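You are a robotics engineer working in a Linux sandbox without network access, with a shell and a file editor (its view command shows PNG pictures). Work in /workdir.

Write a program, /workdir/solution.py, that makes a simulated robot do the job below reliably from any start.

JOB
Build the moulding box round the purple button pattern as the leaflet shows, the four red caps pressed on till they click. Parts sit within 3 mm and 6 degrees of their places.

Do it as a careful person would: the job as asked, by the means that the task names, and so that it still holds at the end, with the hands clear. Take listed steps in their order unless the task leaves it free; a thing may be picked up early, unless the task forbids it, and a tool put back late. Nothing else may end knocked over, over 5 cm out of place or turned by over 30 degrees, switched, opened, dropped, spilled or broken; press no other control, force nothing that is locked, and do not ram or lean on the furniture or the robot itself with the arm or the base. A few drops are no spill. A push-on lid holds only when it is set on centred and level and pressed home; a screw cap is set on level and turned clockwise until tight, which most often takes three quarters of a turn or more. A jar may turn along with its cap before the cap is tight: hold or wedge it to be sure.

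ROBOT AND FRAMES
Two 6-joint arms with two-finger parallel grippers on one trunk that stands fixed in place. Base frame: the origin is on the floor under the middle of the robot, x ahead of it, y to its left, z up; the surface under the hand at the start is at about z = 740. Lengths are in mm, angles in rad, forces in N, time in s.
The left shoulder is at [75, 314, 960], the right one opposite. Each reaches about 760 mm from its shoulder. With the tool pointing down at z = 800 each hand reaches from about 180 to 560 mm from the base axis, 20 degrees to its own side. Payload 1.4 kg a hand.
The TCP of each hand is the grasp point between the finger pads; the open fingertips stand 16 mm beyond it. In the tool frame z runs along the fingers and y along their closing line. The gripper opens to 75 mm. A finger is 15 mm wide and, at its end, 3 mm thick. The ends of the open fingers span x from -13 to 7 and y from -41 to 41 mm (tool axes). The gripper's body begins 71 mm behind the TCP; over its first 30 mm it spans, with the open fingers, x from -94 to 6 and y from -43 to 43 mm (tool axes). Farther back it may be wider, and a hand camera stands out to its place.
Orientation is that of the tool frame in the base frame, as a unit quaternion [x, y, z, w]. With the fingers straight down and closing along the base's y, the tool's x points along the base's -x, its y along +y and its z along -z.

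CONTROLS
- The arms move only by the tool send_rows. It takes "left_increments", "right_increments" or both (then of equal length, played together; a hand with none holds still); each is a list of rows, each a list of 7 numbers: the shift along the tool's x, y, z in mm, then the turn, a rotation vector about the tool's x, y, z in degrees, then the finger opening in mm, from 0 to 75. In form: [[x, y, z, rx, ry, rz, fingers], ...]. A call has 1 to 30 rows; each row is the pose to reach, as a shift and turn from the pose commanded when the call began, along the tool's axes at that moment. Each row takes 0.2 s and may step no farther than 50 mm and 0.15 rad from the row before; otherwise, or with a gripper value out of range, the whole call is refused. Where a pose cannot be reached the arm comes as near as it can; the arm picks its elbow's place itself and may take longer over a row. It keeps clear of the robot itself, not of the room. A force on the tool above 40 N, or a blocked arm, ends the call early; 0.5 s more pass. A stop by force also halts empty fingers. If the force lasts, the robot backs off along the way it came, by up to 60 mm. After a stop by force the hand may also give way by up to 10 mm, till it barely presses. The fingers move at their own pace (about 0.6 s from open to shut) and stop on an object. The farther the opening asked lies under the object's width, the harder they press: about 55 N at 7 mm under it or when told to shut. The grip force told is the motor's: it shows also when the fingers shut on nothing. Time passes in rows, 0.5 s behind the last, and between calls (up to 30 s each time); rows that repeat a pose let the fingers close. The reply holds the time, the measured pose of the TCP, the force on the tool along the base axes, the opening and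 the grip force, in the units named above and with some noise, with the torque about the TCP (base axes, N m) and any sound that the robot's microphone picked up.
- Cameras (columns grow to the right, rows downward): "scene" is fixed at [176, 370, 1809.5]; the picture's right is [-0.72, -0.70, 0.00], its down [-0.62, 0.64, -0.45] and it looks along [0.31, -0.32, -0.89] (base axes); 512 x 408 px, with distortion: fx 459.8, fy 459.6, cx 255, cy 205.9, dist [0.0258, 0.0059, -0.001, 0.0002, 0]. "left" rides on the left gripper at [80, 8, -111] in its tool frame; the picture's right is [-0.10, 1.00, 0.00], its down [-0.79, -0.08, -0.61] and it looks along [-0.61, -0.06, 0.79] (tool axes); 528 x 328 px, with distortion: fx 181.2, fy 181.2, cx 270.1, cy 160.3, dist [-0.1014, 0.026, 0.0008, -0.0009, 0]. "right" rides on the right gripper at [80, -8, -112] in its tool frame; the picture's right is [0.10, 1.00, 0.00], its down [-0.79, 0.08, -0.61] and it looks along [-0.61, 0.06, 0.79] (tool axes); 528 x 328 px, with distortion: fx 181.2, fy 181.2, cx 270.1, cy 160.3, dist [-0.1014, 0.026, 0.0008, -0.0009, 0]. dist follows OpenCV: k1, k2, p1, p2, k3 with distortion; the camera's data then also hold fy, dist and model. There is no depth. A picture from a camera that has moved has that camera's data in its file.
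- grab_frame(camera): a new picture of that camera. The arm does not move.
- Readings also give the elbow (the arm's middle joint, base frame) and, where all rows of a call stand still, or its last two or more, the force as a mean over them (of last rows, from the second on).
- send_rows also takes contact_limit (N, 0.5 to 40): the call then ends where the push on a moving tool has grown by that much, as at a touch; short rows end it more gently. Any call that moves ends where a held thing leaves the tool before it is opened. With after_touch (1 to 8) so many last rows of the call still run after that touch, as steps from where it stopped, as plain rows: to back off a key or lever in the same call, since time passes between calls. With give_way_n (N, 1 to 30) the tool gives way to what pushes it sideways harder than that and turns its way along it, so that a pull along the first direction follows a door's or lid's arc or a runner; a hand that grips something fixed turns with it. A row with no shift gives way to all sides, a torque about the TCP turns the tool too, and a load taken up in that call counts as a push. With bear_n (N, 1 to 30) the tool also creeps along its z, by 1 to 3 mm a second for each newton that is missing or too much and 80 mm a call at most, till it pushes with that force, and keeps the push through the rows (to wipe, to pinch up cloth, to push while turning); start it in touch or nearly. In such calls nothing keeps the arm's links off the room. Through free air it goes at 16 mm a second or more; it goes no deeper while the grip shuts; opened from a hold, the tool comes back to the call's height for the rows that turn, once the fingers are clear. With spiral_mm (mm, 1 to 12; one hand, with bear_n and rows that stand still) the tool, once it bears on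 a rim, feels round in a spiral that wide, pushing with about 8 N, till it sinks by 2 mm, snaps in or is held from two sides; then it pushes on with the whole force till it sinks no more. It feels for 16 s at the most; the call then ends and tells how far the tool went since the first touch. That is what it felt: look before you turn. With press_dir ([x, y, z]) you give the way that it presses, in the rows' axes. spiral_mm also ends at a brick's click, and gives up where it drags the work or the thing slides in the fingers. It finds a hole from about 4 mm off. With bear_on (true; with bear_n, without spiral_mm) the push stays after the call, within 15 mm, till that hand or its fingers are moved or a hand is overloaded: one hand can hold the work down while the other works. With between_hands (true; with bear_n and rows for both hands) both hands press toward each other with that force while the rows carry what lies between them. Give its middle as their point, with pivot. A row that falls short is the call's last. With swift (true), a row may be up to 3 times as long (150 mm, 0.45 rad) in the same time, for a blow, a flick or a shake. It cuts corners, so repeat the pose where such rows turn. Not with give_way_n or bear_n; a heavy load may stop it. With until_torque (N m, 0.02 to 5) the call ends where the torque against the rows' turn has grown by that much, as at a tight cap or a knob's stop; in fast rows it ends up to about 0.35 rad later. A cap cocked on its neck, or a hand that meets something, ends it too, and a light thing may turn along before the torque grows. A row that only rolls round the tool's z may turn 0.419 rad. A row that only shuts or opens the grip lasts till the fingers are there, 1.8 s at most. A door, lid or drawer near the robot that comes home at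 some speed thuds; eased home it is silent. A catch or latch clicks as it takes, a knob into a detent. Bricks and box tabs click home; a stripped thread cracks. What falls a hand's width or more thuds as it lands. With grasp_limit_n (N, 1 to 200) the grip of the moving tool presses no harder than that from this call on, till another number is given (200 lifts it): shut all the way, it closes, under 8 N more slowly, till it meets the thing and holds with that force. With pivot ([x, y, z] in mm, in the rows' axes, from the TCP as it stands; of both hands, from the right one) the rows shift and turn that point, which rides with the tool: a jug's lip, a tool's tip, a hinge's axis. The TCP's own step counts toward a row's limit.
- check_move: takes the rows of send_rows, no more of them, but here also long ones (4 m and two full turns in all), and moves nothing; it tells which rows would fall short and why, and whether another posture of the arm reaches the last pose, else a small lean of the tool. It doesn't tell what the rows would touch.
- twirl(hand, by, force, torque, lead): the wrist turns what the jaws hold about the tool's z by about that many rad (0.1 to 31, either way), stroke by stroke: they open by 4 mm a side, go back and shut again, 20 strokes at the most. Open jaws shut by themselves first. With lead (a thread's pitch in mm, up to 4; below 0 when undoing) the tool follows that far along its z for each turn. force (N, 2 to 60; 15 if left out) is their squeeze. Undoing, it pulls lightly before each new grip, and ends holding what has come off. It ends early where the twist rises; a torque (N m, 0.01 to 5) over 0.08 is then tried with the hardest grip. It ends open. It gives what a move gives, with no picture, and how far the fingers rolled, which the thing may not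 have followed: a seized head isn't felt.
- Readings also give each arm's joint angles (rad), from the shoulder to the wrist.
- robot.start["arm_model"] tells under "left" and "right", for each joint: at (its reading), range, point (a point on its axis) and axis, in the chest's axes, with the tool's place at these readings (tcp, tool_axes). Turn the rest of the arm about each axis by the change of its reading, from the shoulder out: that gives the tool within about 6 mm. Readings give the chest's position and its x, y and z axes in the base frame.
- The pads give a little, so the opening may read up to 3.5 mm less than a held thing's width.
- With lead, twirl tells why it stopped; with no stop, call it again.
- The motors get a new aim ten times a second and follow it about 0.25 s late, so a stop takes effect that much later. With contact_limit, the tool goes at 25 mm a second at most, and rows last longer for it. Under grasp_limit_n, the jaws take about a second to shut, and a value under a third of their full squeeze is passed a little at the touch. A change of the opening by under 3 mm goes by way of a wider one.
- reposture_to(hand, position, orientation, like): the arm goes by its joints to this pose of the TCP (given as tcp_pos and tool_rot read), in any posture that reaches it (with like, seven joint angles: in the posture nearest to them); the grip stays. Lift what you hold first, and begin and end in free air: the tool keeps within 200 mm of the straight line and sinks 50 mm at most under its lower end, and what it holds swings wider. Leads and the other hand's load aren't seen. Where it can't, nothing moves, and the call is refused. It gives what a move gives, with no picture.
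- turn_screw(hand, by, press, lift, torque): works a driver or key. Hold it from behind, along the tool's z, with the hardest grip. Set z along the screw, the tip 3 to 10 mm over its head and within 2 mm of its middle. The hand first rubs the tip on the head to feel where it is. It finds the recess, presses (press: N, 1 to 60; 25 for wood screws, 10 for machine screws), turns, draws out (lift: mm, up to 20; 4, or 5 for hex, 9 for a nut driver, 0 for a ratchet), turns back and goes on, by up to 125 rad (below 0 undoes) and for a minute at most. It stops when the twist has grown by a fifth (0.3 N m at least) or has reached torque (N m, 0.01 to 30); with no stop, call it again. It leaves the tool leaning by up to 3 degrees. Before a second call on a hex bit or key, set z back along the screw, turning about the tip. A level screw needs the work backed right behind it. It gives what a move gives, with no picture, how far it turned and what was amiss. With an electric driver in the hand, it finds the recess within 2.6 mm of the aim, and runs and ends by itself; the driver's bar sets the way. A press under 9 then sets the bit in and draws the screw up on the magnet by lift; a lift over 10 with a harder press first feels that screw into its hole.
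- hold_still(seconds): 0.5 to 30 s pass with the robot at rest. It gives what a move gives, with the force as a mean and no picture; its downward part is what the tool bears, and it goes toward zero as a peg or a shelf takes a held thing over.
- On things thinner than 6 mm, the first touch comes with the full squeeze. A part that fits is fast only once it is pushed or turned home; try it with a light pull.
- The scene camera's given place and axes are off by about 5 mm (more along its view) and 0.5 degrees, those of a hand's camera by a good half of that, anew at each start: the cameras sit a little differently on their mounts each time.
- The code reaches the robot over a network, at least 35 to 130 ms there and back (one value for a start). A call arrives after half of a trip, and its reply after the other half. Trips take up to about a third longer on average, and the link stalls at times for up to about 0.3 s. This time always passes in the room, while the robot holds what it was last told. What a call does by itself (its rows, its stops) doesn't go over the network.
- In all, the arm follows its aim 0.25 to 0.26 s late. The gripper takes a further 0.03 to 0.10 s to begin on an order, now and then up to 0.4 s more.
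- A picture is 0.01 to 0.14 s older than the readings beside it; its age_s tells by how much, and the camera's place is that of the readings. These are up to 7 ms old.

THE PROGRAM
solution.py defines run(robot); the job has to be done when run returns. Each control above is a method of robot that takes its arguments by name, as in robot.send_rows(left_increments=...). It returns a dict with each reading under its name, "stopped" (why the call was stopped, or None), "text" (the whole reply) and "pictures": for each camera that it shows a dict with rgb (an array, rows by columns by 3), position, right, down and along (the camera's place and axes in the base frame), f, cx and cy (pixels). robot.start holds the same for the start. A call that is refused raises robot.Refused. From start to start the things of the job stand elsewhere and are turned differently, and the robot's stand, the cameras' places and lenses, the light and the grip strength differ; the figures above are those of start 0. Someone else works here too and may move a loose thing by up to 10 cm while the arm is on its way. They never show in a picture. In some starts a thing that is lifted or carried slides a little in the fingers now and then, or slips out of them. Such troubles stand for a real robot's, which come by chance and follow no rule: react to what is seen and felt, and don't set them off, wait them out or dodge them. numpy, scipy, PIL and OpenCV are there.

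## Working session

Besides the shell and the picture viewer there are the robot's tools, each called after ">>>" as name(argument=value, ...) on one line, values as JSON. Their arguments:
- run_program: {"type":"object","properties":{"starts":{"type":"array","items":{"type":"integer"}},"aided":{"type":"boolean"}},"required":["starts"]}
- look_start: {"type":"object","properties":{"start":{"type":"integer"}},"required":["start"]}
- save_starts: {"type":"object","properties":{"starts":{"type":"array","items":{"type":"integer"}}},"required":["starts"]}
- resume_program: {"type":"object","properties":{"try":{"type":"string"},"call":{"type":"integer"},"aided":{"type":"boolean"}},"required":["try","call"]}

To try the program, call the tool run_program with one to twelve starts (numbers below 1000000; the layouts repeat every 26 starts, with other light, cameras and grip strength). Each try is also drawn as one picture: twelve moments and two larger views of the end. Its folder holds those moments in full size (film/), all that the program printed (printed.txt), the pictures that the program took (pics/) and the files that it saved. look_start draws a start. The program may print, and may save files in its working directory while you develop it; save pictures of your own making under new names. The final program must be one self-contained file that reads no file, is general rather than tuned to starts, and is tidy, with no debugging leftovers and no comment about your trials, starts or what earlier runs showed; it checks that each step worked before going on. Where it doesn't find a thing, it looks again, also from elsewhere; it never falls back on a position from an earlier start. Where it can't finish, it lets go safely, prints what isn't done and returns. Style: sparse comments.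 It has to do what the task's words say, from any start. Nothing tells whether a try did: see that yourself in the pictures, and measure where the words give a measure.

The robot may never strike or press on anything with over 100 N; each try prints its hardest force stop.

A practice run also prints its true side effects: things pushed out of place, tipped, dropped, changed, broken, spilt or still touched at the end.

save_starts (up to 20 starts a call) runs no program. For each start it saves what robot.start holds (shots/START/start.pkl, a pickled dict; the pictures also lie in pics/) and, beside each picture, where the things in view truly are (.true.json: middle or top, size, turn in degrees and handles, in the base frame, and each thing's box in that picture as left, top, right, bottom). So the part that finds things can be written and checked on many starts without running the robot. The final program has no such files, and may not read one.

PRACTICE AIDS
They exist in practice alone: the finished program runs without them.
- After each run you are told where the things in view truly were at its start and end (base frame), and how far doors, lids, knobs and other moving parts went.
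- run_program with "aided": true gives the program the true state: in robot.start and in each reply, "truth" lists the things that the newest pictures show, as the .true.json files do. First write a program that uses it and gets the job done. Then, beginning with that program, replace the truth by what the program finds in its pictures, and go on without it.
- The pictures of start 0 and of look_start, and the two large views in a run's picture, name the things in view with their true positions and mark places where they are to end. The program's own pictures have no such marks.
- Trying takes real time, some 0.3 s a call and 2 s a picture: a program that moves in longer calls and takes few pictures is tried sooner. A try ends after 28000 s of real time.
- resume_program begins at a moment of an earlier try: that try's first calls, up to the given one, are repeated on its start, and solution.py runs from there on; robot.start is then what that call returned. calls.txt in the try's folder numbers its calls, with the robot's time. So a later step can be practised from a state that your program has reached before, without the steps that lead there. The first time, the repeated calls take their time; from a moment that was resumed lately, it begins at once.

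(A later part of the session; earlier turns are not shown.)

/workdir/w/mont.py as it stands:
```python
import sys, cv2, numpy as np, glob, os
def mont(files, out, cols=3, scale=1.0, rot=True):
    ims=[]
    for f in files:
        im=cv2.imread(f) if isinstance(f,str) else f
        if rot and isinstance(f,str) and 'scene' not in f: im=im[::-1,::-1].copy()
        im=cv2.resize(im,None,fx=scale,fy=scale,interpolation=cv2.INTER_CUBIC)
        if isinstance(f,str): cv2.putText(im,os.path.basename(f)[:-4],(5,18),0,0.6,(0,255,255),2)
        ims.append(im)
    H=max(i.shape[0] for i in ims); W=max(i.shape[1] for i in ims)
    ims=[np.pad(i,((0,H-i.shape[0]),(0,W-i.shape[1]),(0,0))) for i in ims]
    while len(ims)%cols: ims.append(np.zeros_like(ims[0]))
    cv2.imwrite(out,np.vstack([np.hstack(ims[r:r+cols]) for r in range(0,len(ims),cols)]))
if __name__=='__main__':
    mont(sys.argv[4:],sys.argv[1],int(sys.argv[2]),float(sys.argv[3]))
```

```bash
cd /workdir; cat src/8_plan.py src/9_job.py src/x_log.py; cat w/j1.py; cat w/s.sh
```

```text
# ---------------------------------------------------------------- planning

def rocked(tools, pivots, ways):
    """Each tool pose raised, turned across and about its closing line and twisted, in each way: ways x poses."""
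    closing = tools[..., :3, 1]
    rises, rolls, pitches, twists = (np.reshape(column, (-1,) + (1,) * closing.ndim) for column in np.transpose(ways))
    vectors = np.radians(rolls * unit(np.cross(Z, closing)) + pitches * closing)
    R = Rotation.from_rotvec((twists * Z + 0 * closing).reshape(-1, 3), True) * Rotation.from_rotvec(vectors.reshape(-1, 3))
    R = R.as_matrix().reshape(vectors.shape + (3,))
    motions = np.zeros(vectors.shape[:-1] + (4, 4))
    motions[..., :3, :3], motions[..., 3, 3] = R, 1
    motions[..., :3, 3] = pivots - (R @ pivots[..., None])[..., 0] + rises * Z
    return motions @ tools


def reach_cost(arm, tools, rise, leniency=0.0):
    """What speaks against these tool poses and those just above them; infinite out of reach."""
    cost = np.full(tools.shape[:-2], np.inf)
    usable = (tools[..., 2, 2] < -0.3) & (np.abs(tools[..., 2, 1]) < 0.45)
    low = tools[usable]
    high = low.copy()
    high[:, 2, 3] += np.broadcast_to(rise, usable.shape)[usable]
    slack = np.minimum(arm.kin.slack(arm.rough_joints(low)), arm.kin.slack(arm.rough_joints(high)) + 0.02) + leniency
    cost[usable] = np.where(slack > 0.08, (np.maximum(0.22 - slack, 0) / 0.07) ** 2, np.inf) + 3 * (1 + low[:, 2, 2])
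    return cost


def tightness(room):
    return np.where(room > 0, 2.5 * np.exp(-np.abs(room) / 1.5), np.inf)


def room_cost(arm, tools, opening, ground, leniency=0.0):
    points, needed = hand_points(round(opening))
    points = placed(tools, points)
    near_robot = (apply(inverse(arm.calibration.stand), points)[..., 0] < 130) & (points[..., 2] < 50)
    return tightness((np.where(near_robot, -9, ground.clearance(points)) - needed).min(-1) + leniency)


def cheapest(arm, tools, cost, openings, ground, leniency=0.0):
    """Of several tool poses for each grasp (ways x grasps), the best one that has room, and its cost."""
    tools, cost = tools.reshape(-1, len(openings), 4, 4), cost.reshape(-1, len(openings))
    finite = np.isfinite(cost)
    tried = finite & (cost.argsort(0).argsort(0) < 2000 // max(finite.any(0).sum(), 1) + 3)
    total = np.full(cost.shape, np.inf)
    for opening in np.unique(openings):
        some = tried & (openings == opening)
        total[some] = cost[some] + room_cost(arm, tools[some], opening, ground, leniency)
    return tools[total.argmin(0), np.arange(len(openings))], total.min(0)


def takings(arm, part, ground, twists=(0,)):
    """For each grasp, the tool pose that takes the part where it lies, and the cost.

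    With a twist the jaws, wide open, stand across the part at that angle and turn it as they shut.
    """
    kind = part.kind
    grasps, widths, costs = kind.grasps
    tools = (part.pose @ kind.spins[:None if kind.round else 1])[:, None] @ grasps
    ways = np.array(list(itertools.product([0], [0] if kind.round else np.linspace(-1, 1, 9) * kind.rock, [0], twists)))
    tools = rocked(tools, tools[..., :3, :3] @ PINCH + tools[..., :3, 3], ways)
    aslant = 3 * (ways[:, 1] / kind.rock) ** 2 + np.abs(ways) @ [0, 1 / 8, 0, 1 / 15]
    cost = reach_cost(arm, tools, 25) + aslant[:, None, None] + 4 * tools[..., 2, 1] ** 2 + costs
    if any(twists):
        return cheapest(arm, tools, cost, 0 * widths + 75, Ground([part.body()], ground))
    return cheapest(arm, tools, cost, widths + 7, ground)


def seatings(arm, kind, seat, grasps, widths, ground, leniency=0.0):
    """For each grasp, the tool pose at which the part is let go in its seat, and the cost."""
    ways, costs = kind.lets * [1.0, 1, 1, 0], kind.lets[:, 3, None, None]
    ways[:, 0] += np.abs(kind.points[:, 1]).max() * np.sin(np.radians(np.hypot(ways[:, 1], ways[:, 2])))
    tools = rocked((seat @ kind.spins)[:, None] @ grasps, seat[:3, 3], ways)
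    cost = reach_cost(arm, tools, (kind.entry + 5 - kind.lets[:, 0])[:, None, None], leniency / 30)
    return cheapest(arm, tools, 1.5 * cost + costs, widths + 4, ground, leniency)


def set_downs(kind, ground):
    """Poses in which a part can be left to wait, their costs, and for each the poses that it then counts as."""
    spots = np.array(list(itertools.product(range(-170, 101, 15), range(-340, 341, 15), [0])))
    around = np.array([turn(Z, a) @ X * r for a in range(0, 360, 12) for r in np.linspace(0, kind.radius + 12, 9)])
    near, far = (ground.height.ravel()[ground.cells(spots[:, None] + around * s)] for s in (1, 1 + 45 / kind.radius))
    crowding, chosen = (far > 10).mean(1), []
    for i in np.argsort(crowding + RNG.random(len(spots)) / 50):
        if np.abs(near[i]).max() < 0.5 and all(norm(spots[i] - spots[k]) > 55 for k in chosen):
            chosen.append(i)
    flat = Ground([Body(Shape([box((-99, 99), (-99, 99), (TABLE, 0), "board")]))])
    rests = [(np.eye(4), {"pin": 4, "short wall": 2, "notched wall": 2}.get(kind.name, 0))]
    if kind.round:
        rests.append((settled(kind, frame(R=turn(Y, 90)) @ frame(-kind.middle), flat), 2))
    if kind.round and kind.name != "pin":
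        rests += [(dropped(kind, frame(R=turn(Y, tilt)), flat), 1.5) for tilt in (-14, 14)]
    options = []
    for i in chosen[:20]:
        upright = len(options) + np.arange(24)
        for (pose, cost), yaw in itertools.product(rests, range(0, 360, 15)):
            alike = upright if kind.round and pose[2, 2] > 0.9 else np.full(24, len(options))
            options.append((frame(spots[i], turn(Z, yaw)) @ pose, cost + 6 * crowding[i], alike))
    for x, y in itertools.product(sum(RACKS.values(), ()), range(RACK_Y - 60, RACK_Y + 61, 15)):
        pose = frame((x, y, 0), turn(Z, 90))
        if kind.name in RACKS and ground.lift(apply(pose, kind.points)) < 0.5:
            options.append((pose, abs(y - RACK_Y) / 60, np.full(24, len(options))))
    if not options:
        raise Trouble(f"there is no room to set the {kind.name} down")
    return tuple(map(np.array, zip(*options)))


class Route:
    """The cheapest way to bring a part to its seat, with set-downs for a new grasp or the other arm if need be.

    With no seat, any set-down that keeps clear of the given points will do.
    """

    HOP = 6.0

    def __init__(self, arms, part, ground, seat=None, keep_clear=None):
        self.arms, self.part, self.kind, self.ground = arms, part, part.kind, ground
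        self.seat, self.keep_clear = seat, keep_clear
        grasps, widths, _ = self.kind.grasps
        self.direct = np.array([np.inf * widths if seat is None else seatings(arm, self.kind, seat, grasps, widths, ground)[1]
                                for arm in arms])

    def stops(self):
        """The set-down poses, the cost of going on from each, and the cost of going on with each arm and grasp."""
        kind, (grasps, widths, grip_costs) = self.kind, self.kind.grasps
        poses, base, alike = set_downs(kind, self.ground)
        table = np.full((len(self.arms), len(poses), len(grasps)), np.inf)
        hands = [hand_points(round(width + 7)) for width in widths]
        for up in np.unique(poses[:, 2].round(3), axis=0):
            floor = tightness(np.array([(points @ (up @ g)[:3] + up @ g[:, 3] - needed).min()
                                        for g, (points, needed) in zip(grasps, hands)]))
            rows, columns = np.flatnonzero((poses[:, 2].round(3) == up).all(1)), np.flatnonzero(np.isfinite(floor))
            for k, arm in enumerate(self.arms):
                table[k][np.ix_(rows, columns)] = reach_cost(arm, poses[rows, None] @ grasps[columns], 25) + floor[columns]
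        if self.seat is None:
            clear = [kind.shape.clearance(apply(inverse(pose), self.keep_clear), 9).min() > 7 for pose in poses]
            onward = np.where(clear, base, np.inf)
            return poses, onward, (table + onward[:, None]).min(1)
        holding = self.direct
        for _ in range(3):
            onward = (table + (holding + grip_costs)[:, None]).min((0, 2))[alike].min(1) + base + self.HOP
            holding = np.minimum(self.direct, (table + onward[:, None]).min(1))
        return poses, onward, holding

    def first_grasp(self, ground=None):
        """(cost, arm, tool pose, index of the grasp) with which to begin."""
        tools, costs = map(np.array, zip(*[takings(arm, self.part, ground or self.ground) for arm in self.arms]))
        if self.kind.name == "bridge" and (costs + self.direct).min() > 5:
            for k, arm in enumerate(self.arms):
                others, twisted = takings(arm, self.part, ground or self.ground, (-40, -20, 20, 40))
                tools[k][twisted < costs[k]], costs[k] = others[twisted < costs[k]], np.minimum(costs[k], twisted)
        total = costs + self.direct
        if total.min() > costs.min() + self.HOP + 2:
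            total = costs + self.stops[2]
        k, grasp = np.unravel_index(total.argmin(), total.shape)
        return total[k, grasp], self.arms[k], tools[k, grasp], grasp

    def release(self, arm, grasp, width):
        """(tool pose, whether that is the seat) for the part as it is held; None if there is no place for it."""
        best = (np.inf, None, False)
        if self.seat is not None:
            tools, costs = seatings(arm, self.kind, self.seat, grasp[None], np.array([width]), self.ground, 1.0)
            best = (costs[0], tools[0], True)
        if best[0] > self.HOP + 4:
            poses, onward, _ = self.stops
            tools = poses @ grasp
            cost = reach_cost(arm, tools, 25, 0.03) + onward
            some = np.argsort(cost)[:300]
            cost = cost[some] + room_cost(arm, tools[some], width + 7, self.ground, 1.0)
            if cost.min() < best[0] - 2:
                best = (cost.min(), tools[some[cost.argmin()]], False)
        return best[1:] if np.isfinite(best[0]) else None


def next_route(arms, bench, parts, seat):
    """The route to take next toward filling the seat: that of one of the parts, or of another that is in its way."""
    options = []
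    for part in parts:
        route = Route(arms, part, bench.ground(part), seat)
        options.append((route.first_grasp()[0], len(options), route))
    for _, _, route in options[:] if min(options)[0] > 9 else ():
        part = route.part
        near = [p for p in bench.standing(part) if p.seat is None and norm(p.middle - part.middle) < 130 + p.kind.radius]
        near = sorted(near, key=lambda p: norm(p.middle - part.middle) - p.kind.radius)[:4]
        for group in [*itertools.combinations(near, 1), *itertools.combinations(near[:3], 2)]:
            if Route.HOP * len(group) + 2 > min(options)[0]:
                break
            cost, _, tool, grasp = route.first_grasp(bench.ground(part, *group))
            if cost + Route.HOP * len(group) < min(options)[0]:
                hand = apply(tool, hand_points(round(part.kind.grasps[1][grasp] + 10))[0])
                for other in group:
                    aside = Route(arms, other, bench.ground(other), None, hand)
                    options.append((cost + Route.HOP * len(group) + aside.first_grasp()[0] / 2, len(options), aside))
    return min(options)[2] if np.isfinite(min(options)[0]) else None


# ---------------------------------------------------------------- the job

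STEPS = ([("pattern", frame((0, 0, POCKET), turn(Z, -90)))]
         + [("cone", frame((x, y, PLATE))) for x, y in PEGS]
         + [("notched wall", frame((x, 0, PLATE), turn(Z, 90))) for x in (52, -52)]
         + [("short wall", frame((0, y, PLATE))) for y in (-68, 68)]
         + [("cap", frame((x, y, POST))) for x, y in POSTS]
         + [("bridge", frame((0, 0, PLATE + NOTCH - 4))), ("pin", frame((0, 0, POCKET + 16)))])


def tolerances(shift, degrees):
    return np.r_[np.ones(3) * shift, np.ones(3) * np.radians(degrees)]


def squeezed(kind, in_hand, grasp):
    """The part's pose in the tool's frame once the jaws have centred and aligned it."""
    axis = unit(in_hand[1, :3] * [1, 1, 0]) if kind.round else grasp[:3, 1]
    centre = apply(in_hand @ grasp, PINCH)
    return pivoted(centre, np.r_[0, -centre[1], 0, rotvec(swing(in_hand[:3, :3] @ axis, Y))]) @ in_hand


def misfit(kind, pose, seat):
    """How far a part is from its seat: sideways and upward in mm, and in degrees."""
    offset = apply(pose, kind.middle) - apply(seat, kind.middle)
    turned = min(norm(gap(pose, seat @ spin)[3:]) for spin in kind.spins)
    return np.array([norm(offset[:2]), offset[2], angle(pose[:3, 2], Z) if kind.round else math.degrees(turned)])


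class Job(Cell):
    def roomy(self, arm, tool, width, ground, extras):
        """The widest of these openings at which the fingers have room."""
        openings = [min(width + extra, 75) for extra in extras]
        return next((w for w in openings if room_cost(arm, tool[None], w, ground)[0] < 1), openings[-1])

    def gauge(self, arm, picture, shift, degrees, searches=()):
        """Measure how the held part sits between the jaws; it may have moved by so much in their plane."""
        tool, flat = picture.tool, np.diag([1.0, 0, 1])
        up = tool[2, :3] @ flat
        spread = spread_of(0.2, 0.3)
        spread[:3, :3] += flat * shift[0] ** 2 + np.outer(up, up) * (shift[1] ** 2 - shift[0] ** 2)
        spread[4, 4] += math.radians(degrees) ** 2
        R, body = twice(tool[:3, :3]), Body(arm.held.kind.shape, tool @ arm.in_hand, True)
        fit = Fit([(picture, [body], self.bench.bodies() + picture.robot[:1])], apply(tool, PINCH), R @ spread @ R.T,
                  (3, 2, 2), searches)
        note('gauge', fit.quality, fit.count, deg(fit.nudge), 'sd', deg(np.sqrt(fit.spread.diagonal())))  #dbg
        if fit.quality > 0.55:
            arm.in_hand = inverse(tool) @ fit.motion @ body.pose
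        keep(picture, arm, self.bench)  #dbg
        return fit.quality > 0.55

    def fetch(self, route):
        """Take the route's part. The arm that holds it, or None if things have turned out to lie otherwise."""
        part, kind, bench = route.part, route.kind, self.bench
        cost, arm, tool, index = route.first_grasp()
        grasp, width, planned = kind.grasps[0][index], kind.grasps[1][index], part.pose
        twisted = not kind.round and abs((inverse(planned) @ tool)[:3, 1] @ np.cross(grasp[:3, 1], Z)) > 0.25
        opening = 75 if twisted else self.roomy(arm, tool, width, route.ground, (18, 14, 10, 7))
        tips = apply(tool, hand_points(round(opening))[0])[:, 2].min()
        rise = max(apply(planned, kind.points)[:, 2].max() - tips + 12, 20)
        note('FETCH', kind.name, arm.side, cost, part.middle, 'lean', angle(tool[:3, 2], -Z), 'opening', opening, 'rise', rise)  #dbg
        self.move(arm, shifted(tool, rise * Z), opening)
        pictures = [self.look(arm)]
        bench.review(pictures)
        if part.pose is None or not bench.locate(part, pictures):
            part.pose = None
            return None
        if np.abs(placed(np.array([part.pose, planned]), kind.points).T @ [1, -1]).max() > 5:
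            return None
        tool = part.pose @ inverse(planned) @ tool
        arm.lower(tool, pace=8)
        tolerance = tolerances((1.2, 1.2, 1.2), 2)
        for _ in range(4):
            arm.settle(tool, PINCH, tolerance)
            picture, planned = self.look(arm), part.pose
            if not bench.locate(part, pictures + [picture], 1.5):
                arm.follow(arm.column(arm.tool(), rise))
                return None
            tool = part.pose @ inverse(planned) @ tool
            if np.abs(arm.errors(tool, PINCH, tolerance)[0]).max() < 1.3:
                break
        arm.rest(0)
        arm.send([arm.command])
        note('shut', arm.opening, width)  #dbg
        if not width - 4.5 < arm.opening < width + 1.5:
            arm.rest(opening)
            arm.follow(arm.column(arm.tool(), rise))
            return None
        arm.held, arm.held_width = part, width
        arm.in_hand = squeezed(kind, inverse(arm.tool()) @ part.pose, grasp)
        bench.parts.remove(part)
        picture = self.look(arm, touching=True)
        arm.in_hand = squeezed(kind, inverse(picture.tool) @ part.pose, grasp)
        self.gauge(arm, picture, (0.6, 0.1), 1)
        arm.follow(arm.column(arm.tool(), 30))
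        self.gauge(arm, self.look(arm), (0, 1.5), 2)
        return arm

    def align(self, arm, goal, above, tolerance):
        """Hover with the held part where the shoulder will bring it to a pose."""
        for _ in range(5):
            taken = arm.in_hand
            self.gauge(arm, self.look(arm, True), (0, 1), 1)
            tool, foot = goal @ inverse(arm.in_hand), arm.in_hand[:3, 3]
            error = arm.errors(tool, foot, tolerance, above)[0]
            note('ALIGN', deg(error * tolerance))  #dbg
            if np.abs(error).max() < 1.3:
                break
            arm.settle(tool, foot, tolerance, above)

    def insert(self, arm, goal, seat):
        """Let the held part into its seat as far as the goal."""
        kind = arm.held.kind
        depth = max(kind.entry - (apply(goal, kind.points)[:, 2].min() - seat[2, 3]), 0)
        mouth = shifted(goal, depth * Z)
        tolerance = tolerances((0.3, 0.3, 2), (1.5, 1.5, 10) if kind.round else (0.6, 0.6, 0.25))
        self.move(arm, shifted(mouth, 12 * Z) @ inverse(arm.in_hand))
        self.gauge(arm, self.look(arm, True), (0, 3), 3)
        for attempt in range(6):
            arm.lower(shifted(mouth, 5 * Z) @ inverse(arm.in_hand))
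            self.align(arm, mouth, 4.5, tolerance)
            foot = arm.in_hand[:3, 3]
            arm.plunge(foot, apply(arm.tool(), foot)[2] - mouth[2, 3] + min(depth + 2, 7))
            note('PLUNGED read', deg(gap(arm.tool() @ arm.in_hand, mouth)))  #dbg
            picture = self.look(arm, True, True)
            self.gauge(arm, picture, (0, 1), 1)
            sunk = mouth[2, 3] - apply(picture.tool, arm.in_hand[:3, 3])[2]
            note('PLUNGED', deg(gap(picture.tool @ arm.in_hand, mouth)))  #dbg
            if sunk > min(depth - 1.5, 2.5):
                break
            arm.follow(arm.column(arm.tool(), 10), gently=True)
        arm.lower(goal @ inverse(arm.in_hand), 3)
        note('LOWERED read', deg(gap(arm.tool() @ arm.in_hand, goal)))  #dbg
        if kind.name == "cap":
            for force in (6, 12, 18, 24, 30):
                if arm.press(arm.in_hand[:3, 3], [force - 3, force]):
                    break
        arm.rest()
        picture = self.look(arm, True, True)
        self.gauge(arm, picture, (0, 1), 1)
        note('LOWERED', deg(gap(picture.tool @ arm.in_hand, goal)))  #dbg

    def let_go(self, arm):
        part, tool = arm.held, arm.tool()
        opening = self.roomy(arm, tool, arm.held_width, self.bench.ground(), (14, 10, 7, 5))
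        part.pose, arm.held = tool @ arm.in_hand, None
        self.bench.parts.append(part)
        arm.rest(opening)
        arm.follow(arm.column(arm.tool(), 40), gently=True)
        return part

    def deliver(self, arm, route):
        plan = route.release(arm, inverse(arm.in_hand), arm.held_width)
        tool, final = plan or (route.part.pose @ inverse(arm.in_hand), False)
        goal = tool @ arm.in_hand
        note('DELIVER', final, goal[:3, 3], 'tilt', angle(goal[:3, 2], Z), 'lean', angle(tool[:3, 2], -Z))  #dbg
        if final:
            self.insert(arm, goal, route.seat)
        else:
            self.move(arm, shifted(goal, 16 * Z) @ inverse(arm.in_hand))
            self.gauge(arm, self.look(arm), (0, 3), 3)
            self.align(arm, shifted(goal, 14 * Z), 4, tolerances((0.6, 0.6, 2), 1.5))
            arm.lower(goal @ inverse(arm.in_hand), 2)
        part = self.let_go(arm)
        if final:
            part.pose = min((route.seat @ spin for spin in part.kind.spins), key=lambda T: norm(gap(T, goal)[3:]))
            fit = self.bench.measure(part, [self.look(arm, True)], spread_of((1, 1, 3), 3), (NARROW,))
            off = misfit(part.kind, part.pose, route.seat)
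            note('CHECK', part.kind.name, fit.quality, fit.count, off, deg(fit.nudge))  #dbg
            if fit.quality > 0.5 and (np.abs(off) < (2.2, 2.2, 4.5)).all():
                part.seat = route.seat
                return True
        else:
            part.pose = settled(part.kind, part.pose, self.bench.ground(part))
            self.bench.locate(part, [self.look(arm)])
        return False

    def loose(self, name):
        """The loose parts of a kind, looked for afresh if none is known."""
        def known():
            return [part for part in self.bench.standing() if part.kind.name == name and part.seat is None]
        if not known():
            self.bench.discover([self.overview()])
        if not known():
            self.survey()
        if not known():
            raise Trouble(f"no loose {name} was found")
        return known()

    def fill(self, name, seat):
        for _ in range(10):
            try:
                route = next_route(self.arms, self.bench, self.loose(name), seat)
                if route is None:
                    raise Trouble(f"the {name} can't be brought to its place")
                arm = self.fetch(route)
                if arm and self.deliver(arm, route):
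                    return
            except Dropped:
                note('DROPPED')  #dbg
                for arm in self.arms:
                    if arm.held:
                        self.bench.parts.append(Part(arm.held.kind))
                        arm.held = None
                        arm.follow(arm.column(arm.tool(), 40))
        raise Trouble(f"the {name} would not go into its place")


import pickle, time, traceback
np.set_printoptions(precision=2, suppress=True, linewidth=220)
class Tap:
    """Development only: records every call."""
    def __init__(self, robot):
        self.inner, self.start, self.Refused, self.log, self.calls = robot, robot.start, robot.Refused, [('start', {}, robot.start)], 0
        self.file = open('trace.txt', 'w'); self.t = 0; self.truth = robot.start.get('truth'); self.kept = {}
    def __getattr__(self, name):
        if name.startswith('__'): raise AttributeError(name)
        def call(**kw):
            r = getattr(self.inner, name)(**kw); self.log.append((name, kw, r)); self.calls += 1
            self.t = r.get('time_s', self.t)
            if name == 'grab_frame': self.truth = r.get('truth')
            extra = [l for l in r['text'].split('\n') if not l.startswith(('left', 'right', 'time_s', 'chest', 'truth', 'stops so far')) and name != 'grab_frame']
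            if extra: note('TEXT', ' | '.join(extra)[:400])
            return r
        return call
    def __reduce__(self): return (str, ('tap',))
TAP = None
def note(*a):
    if TAP: print(f'[{TAP.calls} {TAP.t:.0f}s]', *[f'{x:.2f}' if isinstance(x, float) else x for x in a], file=TAP.file, flush=True)
def keep(picture, arm, bench):
    if TAP: TAP.kept[TAP.calls] = dict(pose=picture.pose, side=arm and arm.side, tool=arm and picture.pose @ inverse(arm.mount), opening=arm and arm.opening, q=arm and arm.q, balance=arm and arm.balance,
        held=arm and arm.held and (arm.held.kind.name, arm.in_hand), parts=[(p.kind.name, p.pose, p.seat is not None) for p in bench.parts])
def logged(f):
    def run(robot):
        global TAP
        TAP = Tap(robot)
        try: f(TAP)
        except BaseException:
            note(traceback.format_exc()); print(traceback.format_exc()[-600:])
        finally:
            pickle.dump((TAP.log, TAP.kept), open('log.pkl', 'wb')); print('cpu', round(time.process_time()), 'calls', TAP.calls)
    return run
def deg(v): return np.asarray(v) * [1, 1, 1, 57.3, 57.3, 57.3]
def _kind(name): return KINDS[name]
class _P(pickle.Pickler):
    def persistent_id(self, o): return 'robot' if isinstance(o, Tap) else ('kind', o.name) if isinstance(o, Kind) else ('cls', o.__name__) if isinstance(o, type) and globals().get(o.__name__) is o else None
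class _U(pickle.Unpickler):
    def persistent_load(self, i): return TAP if i == 'robot' else KINDS[i[1]] if i[0] == 'kind' else globals()[i[1]]
def checkpoint(job, k):
    fixture, job.bench.fixture = job.bench.fixture, None
    with open(f'state_{k}_{TAP.calls}.pkl', 'wb') as f: _P(f).dump(job)
    job.bench.fixture = fixture
def restore(path):
    job = _U(open(path, 'rb')).load(); job.bench.fixture = Ground([Body(BOARD), Body(BASE)])
    if TAP: TAP.calls = int(path.split('_')[-1][:-4]); open(f'first_{TAP.calls}', 'w')
    return job


@logged
def run(robot):
    import os

    job = Job(robot); job.orient(); job.survey()
    for k, (name, seat) in enumerate(STEPS):
        note('=====', k, name)
        try: checkpoint(job, k)
        except Exception as e: note('checkpoint failed', e)
        job.fill(name, seat)
grep -E "=====|FETCH|DELIVER|PLUNGED \[|LOWERED \[|CHECK|TEXT|DROPPED|gone|found|press|shut|Error|Trouble" runs/$1/trace.txt | cut -c1-170
```

View /workdir/start0/pics/000_scene.png

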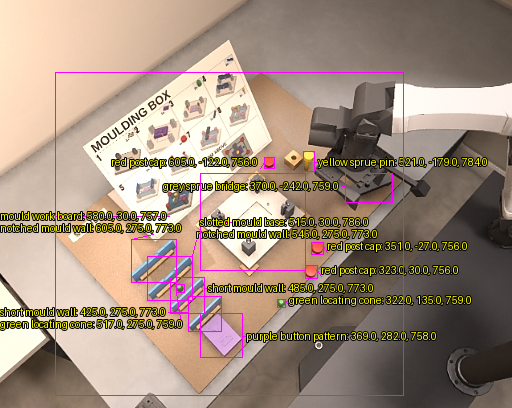

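```bash
cd /workdir; ls runs | tail -12; sh w/s.sh 014_start2 | head -150
```

```text
008_start1
008_start7
009_start0
010_start0
011_start0
012_start0
013_start11
013_start2
014_start10
014_start11
014_start2
014_start20
[24 56s] found pattern [-181.45  -92.07    8.01] 0.00
[24 56s] found cone [-159.72 -196.06   10.01] 0.00
[24 56s] found cap [-134.79 -273.49    7.01] 0.00
[24 56s] found cap [ -49.8  -426.86   -1.99] 0.00
[24 56s] found cap [ -27.99 -246.72    7.01] 0.00
[24 56s] found bridge [  61.65 -323.53    9.76] 2.35
[24 56s] found cone [-177.12  128.12   10.01] 0.00
[24 56s] found cap [-185.1  -361.88    7.01] 0.00
[24 56s] found pin [-122.55 -350.04   52.01] 0.00
[24 56s] ===== 0 pattern
[24 56s] FETCH pattern right 8.06 [-181.45  -92.07    8.01] lean 0.00 opening 72 rise 20.30
[27 75s] gone pattern [-181.45  -92.07    8.01] 0.00 1.00
[27 75s] found pattern [-137.01  -40.75    8.01] 0.00
[27 75s] FETCH pattern right 8.06 [-137.29  -42.74    7.97] lean 0.07 opening 72 rise 20.36
[35 90s] shut 53.20 54
[38 93s] DELIVER False [ -80. -190.    0.] tilt 0.00 lean 0.69
[50 114s] FETCH pattern left 1.76 [ -79.96 -190.21    7.89] lean 30.00 opening 72 rise 20.43
[62 143s] shut 53.30 54
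[65 145s] DELIVER True [ 0.  0. 16.] tilt 0.00 lean 30.66
[83 168s] PLUNGED [-0.26 -0.12 -1.16 -0.45  0.37 -0.03]
[102 189s] PLUNGED [-0.24  0.07 -1.5   0.13 -0.07  0.07]
[121 208s] PLUNGED [-0.79 -0.16 -4.1   0.08  0.27 -0.04]
[124 211s] LOWERED [-0.8  -0.13 -0.1   0.06  0.32 -0.06]
[128 216s] CHECK pattern 0.97 104 [ 0.53 -1.68  0.44] [-0.52  0.08 -1.68  0.43  0.1  -0.01]
[128 216s] ===== 1 cone
[128 216s] FETCH cone left 0.43 [-177.12  128.12   10.01] lean 0.00 opening 34 rise 27.30
[140 246s] shut 14.50 16
[143 249s] DELIVER True [ 0. 54. 20.] tilt 0.00 lean 2.03
[154 265s] PLUNGED [-0.09 -0.11 -1.72 -0.02  0.38 -0.59]
[159 270s] PLUNGED [-0.38 -0.41 -1.64 -0.05  0.75 -0.11]
[184 294s] PLUNGED [-0.32 -0.3  -1.51  0.08  0.39 -2.01]
[195 304s] PLUNGED [-0.28 -0.43 -6.47  0.58  0.23 -0.26]
[198 307s] LOWERED [-0.19 -0.5   0.03  0.4   0.34 -0.06]
[202 311s] CHECK cone 0.98 50 [ 0.03 -1.38  0.62] [-0.03  0.01 -1.38 -0.34 -0.53 -0.01]
[202 311s] ===== 2 cone
[202 311s] FETCH cone right 0.74 [-159.72 -196.06   10.01] lean 12.00 opening 34 rise 26.41
[211 337s] shut 14.80 16
[214 340s] DELIVER True [  0. -54.  20.] tilt 0.00 lean 11.97
[224 355s] PLUNGED [-0.29  0.01 -0.64 -0.13  0.04 -0.42]
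[249 379s] PLUNGED [-0.53 -0.21 -2.14 -0.02  0.25 -0.59]
[270 399s] PLUNGED [-0.56 -0.3  -2.53 -0.05  0.24  0.68]
[273 402s] LOWERED [-0.26 -0.12 -1.59  0.48  0.18  0.11]
[277 406s] CHECK cone 1.00 45 [ 0.19 -0.86  0.61] [-0.15 -0.12 -0.86 -0.26 -0.55 -0.01]
[277 406s] ===== 3 notched wall
[277 406s] FETCH notched wall left 3.01 [ 30. 245.  23.] lean 48.00 opening 24.00 rise 38.95
[291 440s] shut 4.90 6.00
[294 443s] DELIVER True [52.  0. 20.] tilt 0.00 lean 48.64
[317 469s] PLUNGED [ 0.22 -0.46 -6.45  0.29  0.18 -0.05]
[320 474s] LOWERED [ 0.64 -1.36  0.75 -0.56 -0.22 -0.07]
[324 479s] CHECK notched wall 0.70 77 [ 0.45 -0.    2.41] [ 0.01 -0.45 -0.    2.21  0.69 -0.67]
[324 479s] ===== 4 notched wall
[324 479s] FETCH notched wall left 2.09 [ 90. 245.  23.] lean 10.80 opening 24.00 rise 39.62
[337 507s] shut 5.00 6.00
[340 510s] DELIVER True [-52.   0.  20.] tilt 0.00 lean 6.07
[370 550s] PLUNGED [-0.53 -0.01 -2.87  0.14  0.42 -0.07]
[373 555s] LOWERED [-1.01 -0.26 -1.89 -0.02  0.38 -0.15]
[377 560s] CHECK notched wall 0.97 267 [ 0.51 -1.61  0.94] [-0.5   0.06 -1.61 -0.71  0.61 -0.03]
[377 560s] ===== 5 short wall
[377 560s] FETCH short wall left 1.09 [-90.  245.   23.7] lean 30.00 opening 24 rise 31.81
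[386 581s] shut 5.00 6
[389 584s] DELIVER True [  0. -68.  20.] tilt 0.00 lean 29.78
[406 608s] PLUNGED [ 0.41 -0.34  0.09 -0.09 -0.64  0.04]
[416 618s] PLUNGED [-0.57 -0.12  0.02  0.23  0.03  0.01]
[430 634s] PLUNGED [-0.57  0.3  -0.21  0.43  0.32 -0.03]
[439 644s] PLUNGED [-0.59  0.26 -0.55  0.37  0.62  0.01]
[446 651s] PLUNGED [-0.52  0.25 -0.48  0.11  0.56  0.01]
[479 686s] PLUNGED [ 1.52 -0.24 -4.25  0.15 -0.32 -0.04]
[482 691s] LOWERED [ 0.96 -0.33  6.29 -0.22 -0.33 -0.2 ]
[486 696s] CHECK short wall 0.95 60 [ 0.18 -0.46  0.38] [-0.05  0.17 -0.46  0.17  0.26 -0.21]
[486 696s] ===== 6 short wall
[486 696s] FETCH short wall left 0.17 [-30.  245.   23.7] lean 12.00 opening 24 rise 30.85
[495 714s] shut 5.30 6
[498 717s] DELIVER True [ 0. 68. 20.] tilt 0.00 lean 11.41
[512 736s] PLUNGED [  0.24  -0.66 -12.27  -0.25   0.73   0.01]
[515 741s] LOWERED [ 0.12 -0.5  -0.76 -0.12  0.42 -0.05]
[519 746s] CHECK short wall 0.99 100 [ 0.11 -0.8   0.74] [-0.11  0.01 -0.8  -0.68 -0.04  0.28]
[519 746s] ===== 7 cap
[519 746s] FETCH cap left 3.00 [-134.79 -273.49    7.01] lean 42.00 opening 46 rise 22.00
[527 771s] shut 26.50 28
[530 774s] DELIVER True [52. 68. 68.] tilt 0.00 lean 42.31
[548 795s] PLUNGED [-0.15 -0.58 -5.62 -0.15  0.14 -0.16]
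[550 799s] press 6 [-0.26  4.04  2.42  3.08  5.86 -1.3 ] [3.0, -1.1, 10.3]
[551 800s] TEXT heard: snap
[551 800s] press 12 [ 0.17  4.73  0.54  5.79  3.38 -0.13] [1.1, -0.6, 17.5]
[552 801s] press 18 [-0.88  3.11  6.09  2.41  1.03 -0.28] [-1.6, -0.3, 23.8]
[553 802s] TEXT stopped in row 3 (left hand): the arm was blocked; the commanded pose is now the measured one
[554 803s] press 24 [  1.07 -10.97  -3.74 -13.92 -11.45  -1.36] [-3.2, 0.4, 3.7]
[555 805s] TEXT stopped in row 7 (left hand): the arm was blocked; the commanded pose is now the measured one
[556 806s] press 30 [-0.32 -3.38  7.59 -8.78  1.5  -0.01] [-5.3, 0.8, 2.9]
[558 807s] LOWERED [ 0.14 -1.04  0.01  0.3   0.11  0.05]
[562 812s] CHECK cap 1.00 74 [ 1.51 -0.44  0.67] [ 0.65 -1.36 -0.44  0.32 -0.59 -0.49]
[562 812s] ===== 8 cap
[562 812s] FETCH cap right 2.00 [-185.1  -361.88    7.01] lean 30.00 opening 46 rise 21.81
[573 841s] shut 26.60 28
[576 844s] DELIVER True [ 52. -68.  68.] tilt 0.00 lean 29.20
[627 912s] PLUNGED [-0.31  0.01 -1.21 -0.96  0.81 -9.74]
[667 954s] PLUNGED [-0.24 -0.23 -0.89  0.15  0.87  0.58]
[680 967s] PLUNGED [-0.7  -0.67 -0.97  0.16  1.07  0.76]
[705 991s] PLUNGED [-0.51 -0.24 -0.92  0.32  1.17  1.84]
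[713 999s] PLUNGED [-0.83 -0.29 -1.    0.6   1.24  1.13]
[723 1009s] PLUNGED [-0.67 -0.24 -0.92  0.58  1.28  1.81]
[726 1014s] press 6 [-2.79  2.18  1.63  1.79 -3.14 -1.13] [2.0, 1.2, 11.8]
[727 1015s] press 12 [-1.96  0.72  5.59  0.25 -3.52 -0.9 ] [1.0, 0.3, 17.1]
[728 1016s] press 18 [-0.3   2.82  7.07  2.66 -0.85  0.46] [2.7, 2.2, 23.7]
[729 1017s] TEXT stopped in row 3 (right hand): the arm was blocked; the commanded pose is now the measured one
[730 1018s] press 24 [  0.58 -12.53  -3.29 -11.48   6.53   0.68] [-7.9, -4.7, 0.2]
[731 1020s] TEXT stopped in row 6 (right hand): the arm was blocked; the commanded pose is now the measured one
[732 1021s] press 30 [ 2.21 -4.23  8.69 -2.89  0.16  0.1 ] [-15.1, -9.3, -1.2]
[734 1022s] LOWERED [ 4.13 -3.83  5.91 -0.11 -1.19 -0.51]
[738 1026s] CHECK cap 0.08 95 [0. 0. 0.] [-0.3  -2.53  2.82 -0.81  2.05  0.03]
[738 1026s] FETCH cap right 1.86 [ 52. -68.  75.] lean 30.00 opening 46 rise 23.31
[740 1037s] gone cap [ 52. -68.  75.] 0.00 0.96
[740 1037s] found cap [  54.29 -136.13    7.01] 0.00
[740 1037s] FETCH cap right 2.00 [ -49.8  -426.86   -1.99] lean 30.00 opening 46 rise 21.81
[783 1107s] shut 26.30 28
[786 1109s] DELIVER True [ 52. -68.  68.] tilt 0.00 lean 22.79
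[820 1154s] TEXT heard: snap
[837 1177s] PLUNGED [ 1.4   0.63 -8.4  -0.68  0.83  1.29]
[839 1181s] press 6 [ 0.19  3.08  8.34 -2.06  1.79 -1.89] [8.2, 3.7, 16.1]
[840 1182s] press 12 [ -0.5  -10.7   34.98 -15.28  -0.37  -1.27] [1.6, 1.0, 21.9]
[841 1183s] TEXT stopped in row 3 (right hand): the arm was blocked; the commanded pose is now the measured one
[842 1184s] press 18 [  1.44 -24.54  25.01 -30.6   -3.49   1.63] [-5.6, -2.5, 2.5]
[843 1186s] TEXT stopped in row 6 (right hand): the arm was blocked; the commanded pose is now the measured one
[844 1187s] press 24 [  1.13 -14.3   30.51 -22.57  -0.81   1.05] [-16.2, -7.6, -1.7]
[845 1189s] TEXT stopped in row 6 (right hand): the arm was blocked; the commanded pose is now the measured one
[846 1190s] press 30 [  0.11  -5.89  12.58 -10.05   0.27   0.69] [-16.5, -7.9, -1.5]
[848 1190s] LOWERED [ 1.96  0.95 -1.64  0.52 -1.41  1.18]
[852 1195s] CHECK cap 1.00 69 [ 0.81 -0.76  1.18] [ 0.74  0.35 -0.76  0.64  0.99  0.36]
[852 1195s] ===== 9 cap
[852 1195s] FETCH cap right 2.00 [ -27.99 -246.72    7.01] lean 30.00 opening 46 rise 21.81
[877 1233s] shut 26.90 28
[880 1236s] DELIVER True [-52.  68.  68.] tilt 0.00 lean 29.76
[915 1277s] TEXT heard: snap
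[916 1277s] PLUNGED [ 0.41 -0.01 -6.92 -1.16  0.22 -5.97]
[918 1280s] press 6 [ 1.59  6.13  1.14  0.93 -5.07 -5.52] [0.7, 0.5, 14.3]
[919 1282s] press 12 [ 3.32  1.27  8.73  2.53 -1.42 -0.16] [-0.1, 0.4, 20.6]
[920 1283s] press 18 [ 2.26  0.75  7.47 -2.98 -0.65 -0.18] [4.3, 4.8, 28.2]
[921 1284s] TEXT stopped in row 3 (right hand): the arm was blocked; the commanded pose is now the measured one
[922 1285s] press 24 [ -1.56 -17.52   5.76 -18.85   9.3   -0.31] [-6.3, -7.1, 0.7]
[923 1287s] TEXT stopped in row 7 (right hand): the arm was blocked; the commanded pose is now the measured one
[924 1288s] press 30 [  1.01 -19.25  40.86 -34.13   1.5   -3.06] [-9.6, -12.4, 0.1]
[926 1289s] LOWERED [ 0.8   0.09 -0.    0.45 -0.41  0.19]
[930 1293s] CHECK cap 0.68 73 [ 1.13 -0.34  0.59] [ 1.12  0.13 -0.34  0.55 -0.2   1.16]
[930 1293s] ===== 10 cap
[930 1293s] FETCH cap right 0.99 [  53.43 -136.16    7.  ] lean 12.00 opening 46 rise 20.93
[972 1358s] shut 26.70 28
[975 1361s] DELIVER True [-52. -68.  68.] tilt 0.00 lean 20.50
[1025 1427s] PLUNGED [-4.29  2.76 -0.42  0.76  1.64 -2.92]
[1074 1487s] PLUNGED [-3.74 -0.32 -0.32 -0.24  1.91 -0.7 ]
[1122 1544s] PLUNGED [-1.15  1.56 -0.43  0.44  1.76 -1.52]
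```

```bash
cd /workdir; ls w shots | head -120; cat w/dev.py; cat w/sub.py; cat w/v.py; free -m; df -h . | tail -1
```

```text
shots:
0
1
10
11
12
13
14
15
16
17
18
19
2
20
21
22
23
24
25
3
4
5
6
7
8
9

w:
a.png
a0.png
a1.py
a13.png
a2.py
a3.py
b.png
ba.py
build.sh
dev.py
dims.py
dims2.py
e1.py
e2.py
fit0.py
fric.py
j1.py
l1.py
l2.py
lag.pkl
layouts.pkl
located.pkl
m0.png
m1.png
m2.png
models0.py
mont.py
o1
o2
old
p1.py
par.pkl
plot.py
reach.py
s.sh
stats.pkl
sub.py
t.py
t2.py
t3.py
t4.py
t5.py
t6.py
v.py
import pickle, sys, time, glob, json, os
sys.path.insert(0,'/workdir/w')
for f in sorted(glob.glob('/workdir/src/[1-9x]*_*.py')):
    if '/ex' not in f: exec(compile(open(f).read(),f,'exec'))
np.set_printoptions(precision=2,suppress=True,linewidth=200)
def shots(run):
    L=pickle.load(open(f'/workdir/runs/{run}/log.pkl','rb')); out=[]
    K={h:Kinematics(L[0]['arm_model'][h],L[0]['chest position']) for h in SIDES}
    mount={h:inverse(K[h].pose(K[h].joints_of(L[0],h)))@Picture(L[0]['pictures'][h]).read for h in SIDES}
    for r in L:
        if 'time_s' in r: last=r
        for c,d in r['pictures'].items():
            p=Picture(d); p.cam=c; p.reply=last; p.tag=r['tag']; p.truth=r.get('truth'); p.data=d
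            if c!='scene': p.width=last[c+'_width']; p.mount=mount[c]; p.kin=K[c]; p.q=K[c].joints_of(last,c); p.qc=r.get('qc',{}).get(c)
            out.append(p)
    return out
def overlay(p,bodies,s=3,at=None,half=60,gamma=0.8,flip=True):
    E=Edges(p,bodies,2); off,ok=E.find(p,2)
    im=cv2.resize((255*(np.clip(p.raw,0,255)/255)**gamma).astype(np.uint8)[:,:,::-1],None,fx=s,fy=s,interpolation=cv2.INTER_CUBIC)
    for i,(u,t) in enumerate(zip(E.uv,E.tangent)):
        c=(0,255,0) if ok[i] and abs(off[i])<0.7 else (0,0,255)
        a,b=((u+0.5+k*0.5*t)*s-0.5 for k in (-1,1))
        cv2.line(im,tuple(int(v*16) for v in a),tuple(int(v*16) for v in b),c,1,cv2.LINE_AA,4)
    if at is not None: im=cv2.getRectSubPix(im,(2*half*s,2*half*s),tuple(float(round(v)) for v in p.pixels(np.array(at,float))*s))
    return im[::-1,::-1].copy() if flip and p.size[0]>520 else im
from mont import mont
LAY=pickle.load(open('/workdir/w/layouts.pkl','rb'))
def origin_of(th): return np.array(min([t['centre'] for t in th if 'notched' in t['name']]))-[30,245,24]
def kind_of(name):
    n=name.split()
    return KINDS.get(n[-1]) or (KINDS[n[0]+' wall'] if n[-1]=='wall' else None)
def true_parts(i):
    th=LAY[i%26]; b=origin_of(th); out=[]
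    for t in th:
        k=kind_of(t['name'])
        if k is None: continue
        c=np.array(t['centre'])-b; R=turn(Z,t['yaw']+(90 if k.name=='bridge' else 0)); h=k.shape.corners[:,2].max()/2
        if t['tilt']>50: R=turn(Z,40*i)@turn(X,90)
        elif t['tilt']>10: R=turn(X if abs(c[1])>360 else -Y,t['tilt'])
        p=Part(k,frame(c,R)@frame((0,0,-h))); p.tilt=t['tilt']; out.append(p)
    return b,out
class Run:
    def __init__(self,name):
        self.log,self.kept=pickle.load(open(f'/workdir/runs/{name}/log.pkl','rb')); self.name=name
        self.first=0
        for f in glob.glob(f'/workdir/runs/{name}/first_*'): self.first=int(f.split('_')[-1])
    def pic(self,n):
        k=self.kept.get(n); r=self.log[n-self.first][2]; d=list(r['pictures'].values())[0]
        if k is None: return Picture(d)
        p=Picture(d,k['balance'] if k['balance'] is not None else (1,1,1)); p.pose=k['pose']; p.k=k; p.truth=r.get('truth')
        if k['side']:
            p.tool=k.get('true_tool',k['tool']); p.robot=[Body(hand_shape(round(2*k['opening'])),p.tool)]
            p.held=k['held'] and Body(KINDS[k['held'][0]].shape,p.tool@k['held'][1],True)
        else: p.held=None
        p.parts=[Body(KINDS[n].shape,T,True) for n,T,s in k['parts'] if T is not None]
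        p.names=[n for n,T,s in k['parts'] if T is not None]
        return p
    def view(self,n,s=3,half=70,at=None,over=True,hand=False):
        p=self.pic(n)
        if n not in self.kept: return cv2.resize(np.uint8(p.raw)[:,:,::-1],None,fx=s,fy=s)
        B=[Body(BOARD,marked=True),Body(BASE,marked=True)]+p.parts+[Body(b.shape,b.pose,hand) for b in p.robot]+([p.held] if p.held else [])
        if at is None and half: at=apply(p.tool,[0,0,22])
        if over: im=overlay(p,B,s,at,half)
        else:
            im=cv2.resize((255*(np.clip(p.raw,0,255)/255)**0.8).astype(np.uint8)[:,:,::-1],None,fx=s,fy=s,interpolation=cv2.INTER_CUBIC)
            if at is not None: im=cv2.getRectSubPix(im,(2*half*s,2*half*s),tuple(float(round(v)) for v in p.pixels(np.array(at,float))*s))
            im=im[::-1,::-1].copy() if p.size[0]>520 else im
        cv2.putText(im,str(n),(4,16),0,0.6,(0,255,255),2); return im
def sub(f, a, b, n=1):
    f='/workdir/src/'+f if '/' not in f else f
    s=open(f).read(); assert s.count(a)>=1, (f,a); open(f,'w').write(s.replace(a,b,n))
def between(f, a, b, new):
    f='/workdir/src/'+f if '/' not in f else f
    s=open(f).read(); i=s.index(a); j=s.index(b,i) if b else len(s); open(f,'w').write(s[:i]+new+s[j:])
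"""v.py run scale half cols mode(o/p/b) calls..."""
exec(open('/workdir/w/dev.py').read())
r=Run(sys.argv[1]); s,half,cols=map(int,sys.argv[2:5]); mode=sys.argv[5]
ims=[r.view(int(n),s,half,None,o,'h' in mode) for n in sys.argv[6:] for o in ([False] if 'p' in mode else [True] if 'o' in mode else [False,True])]
mont(ims,'/workdir/w/a.png',cols)
               total        used        free      shared  buff/cache   available
Mem:            3987         310        3726          13         149        3677
Swap:              0           0           0
/dev/vda        252G  2.5G   79G   4% /
```

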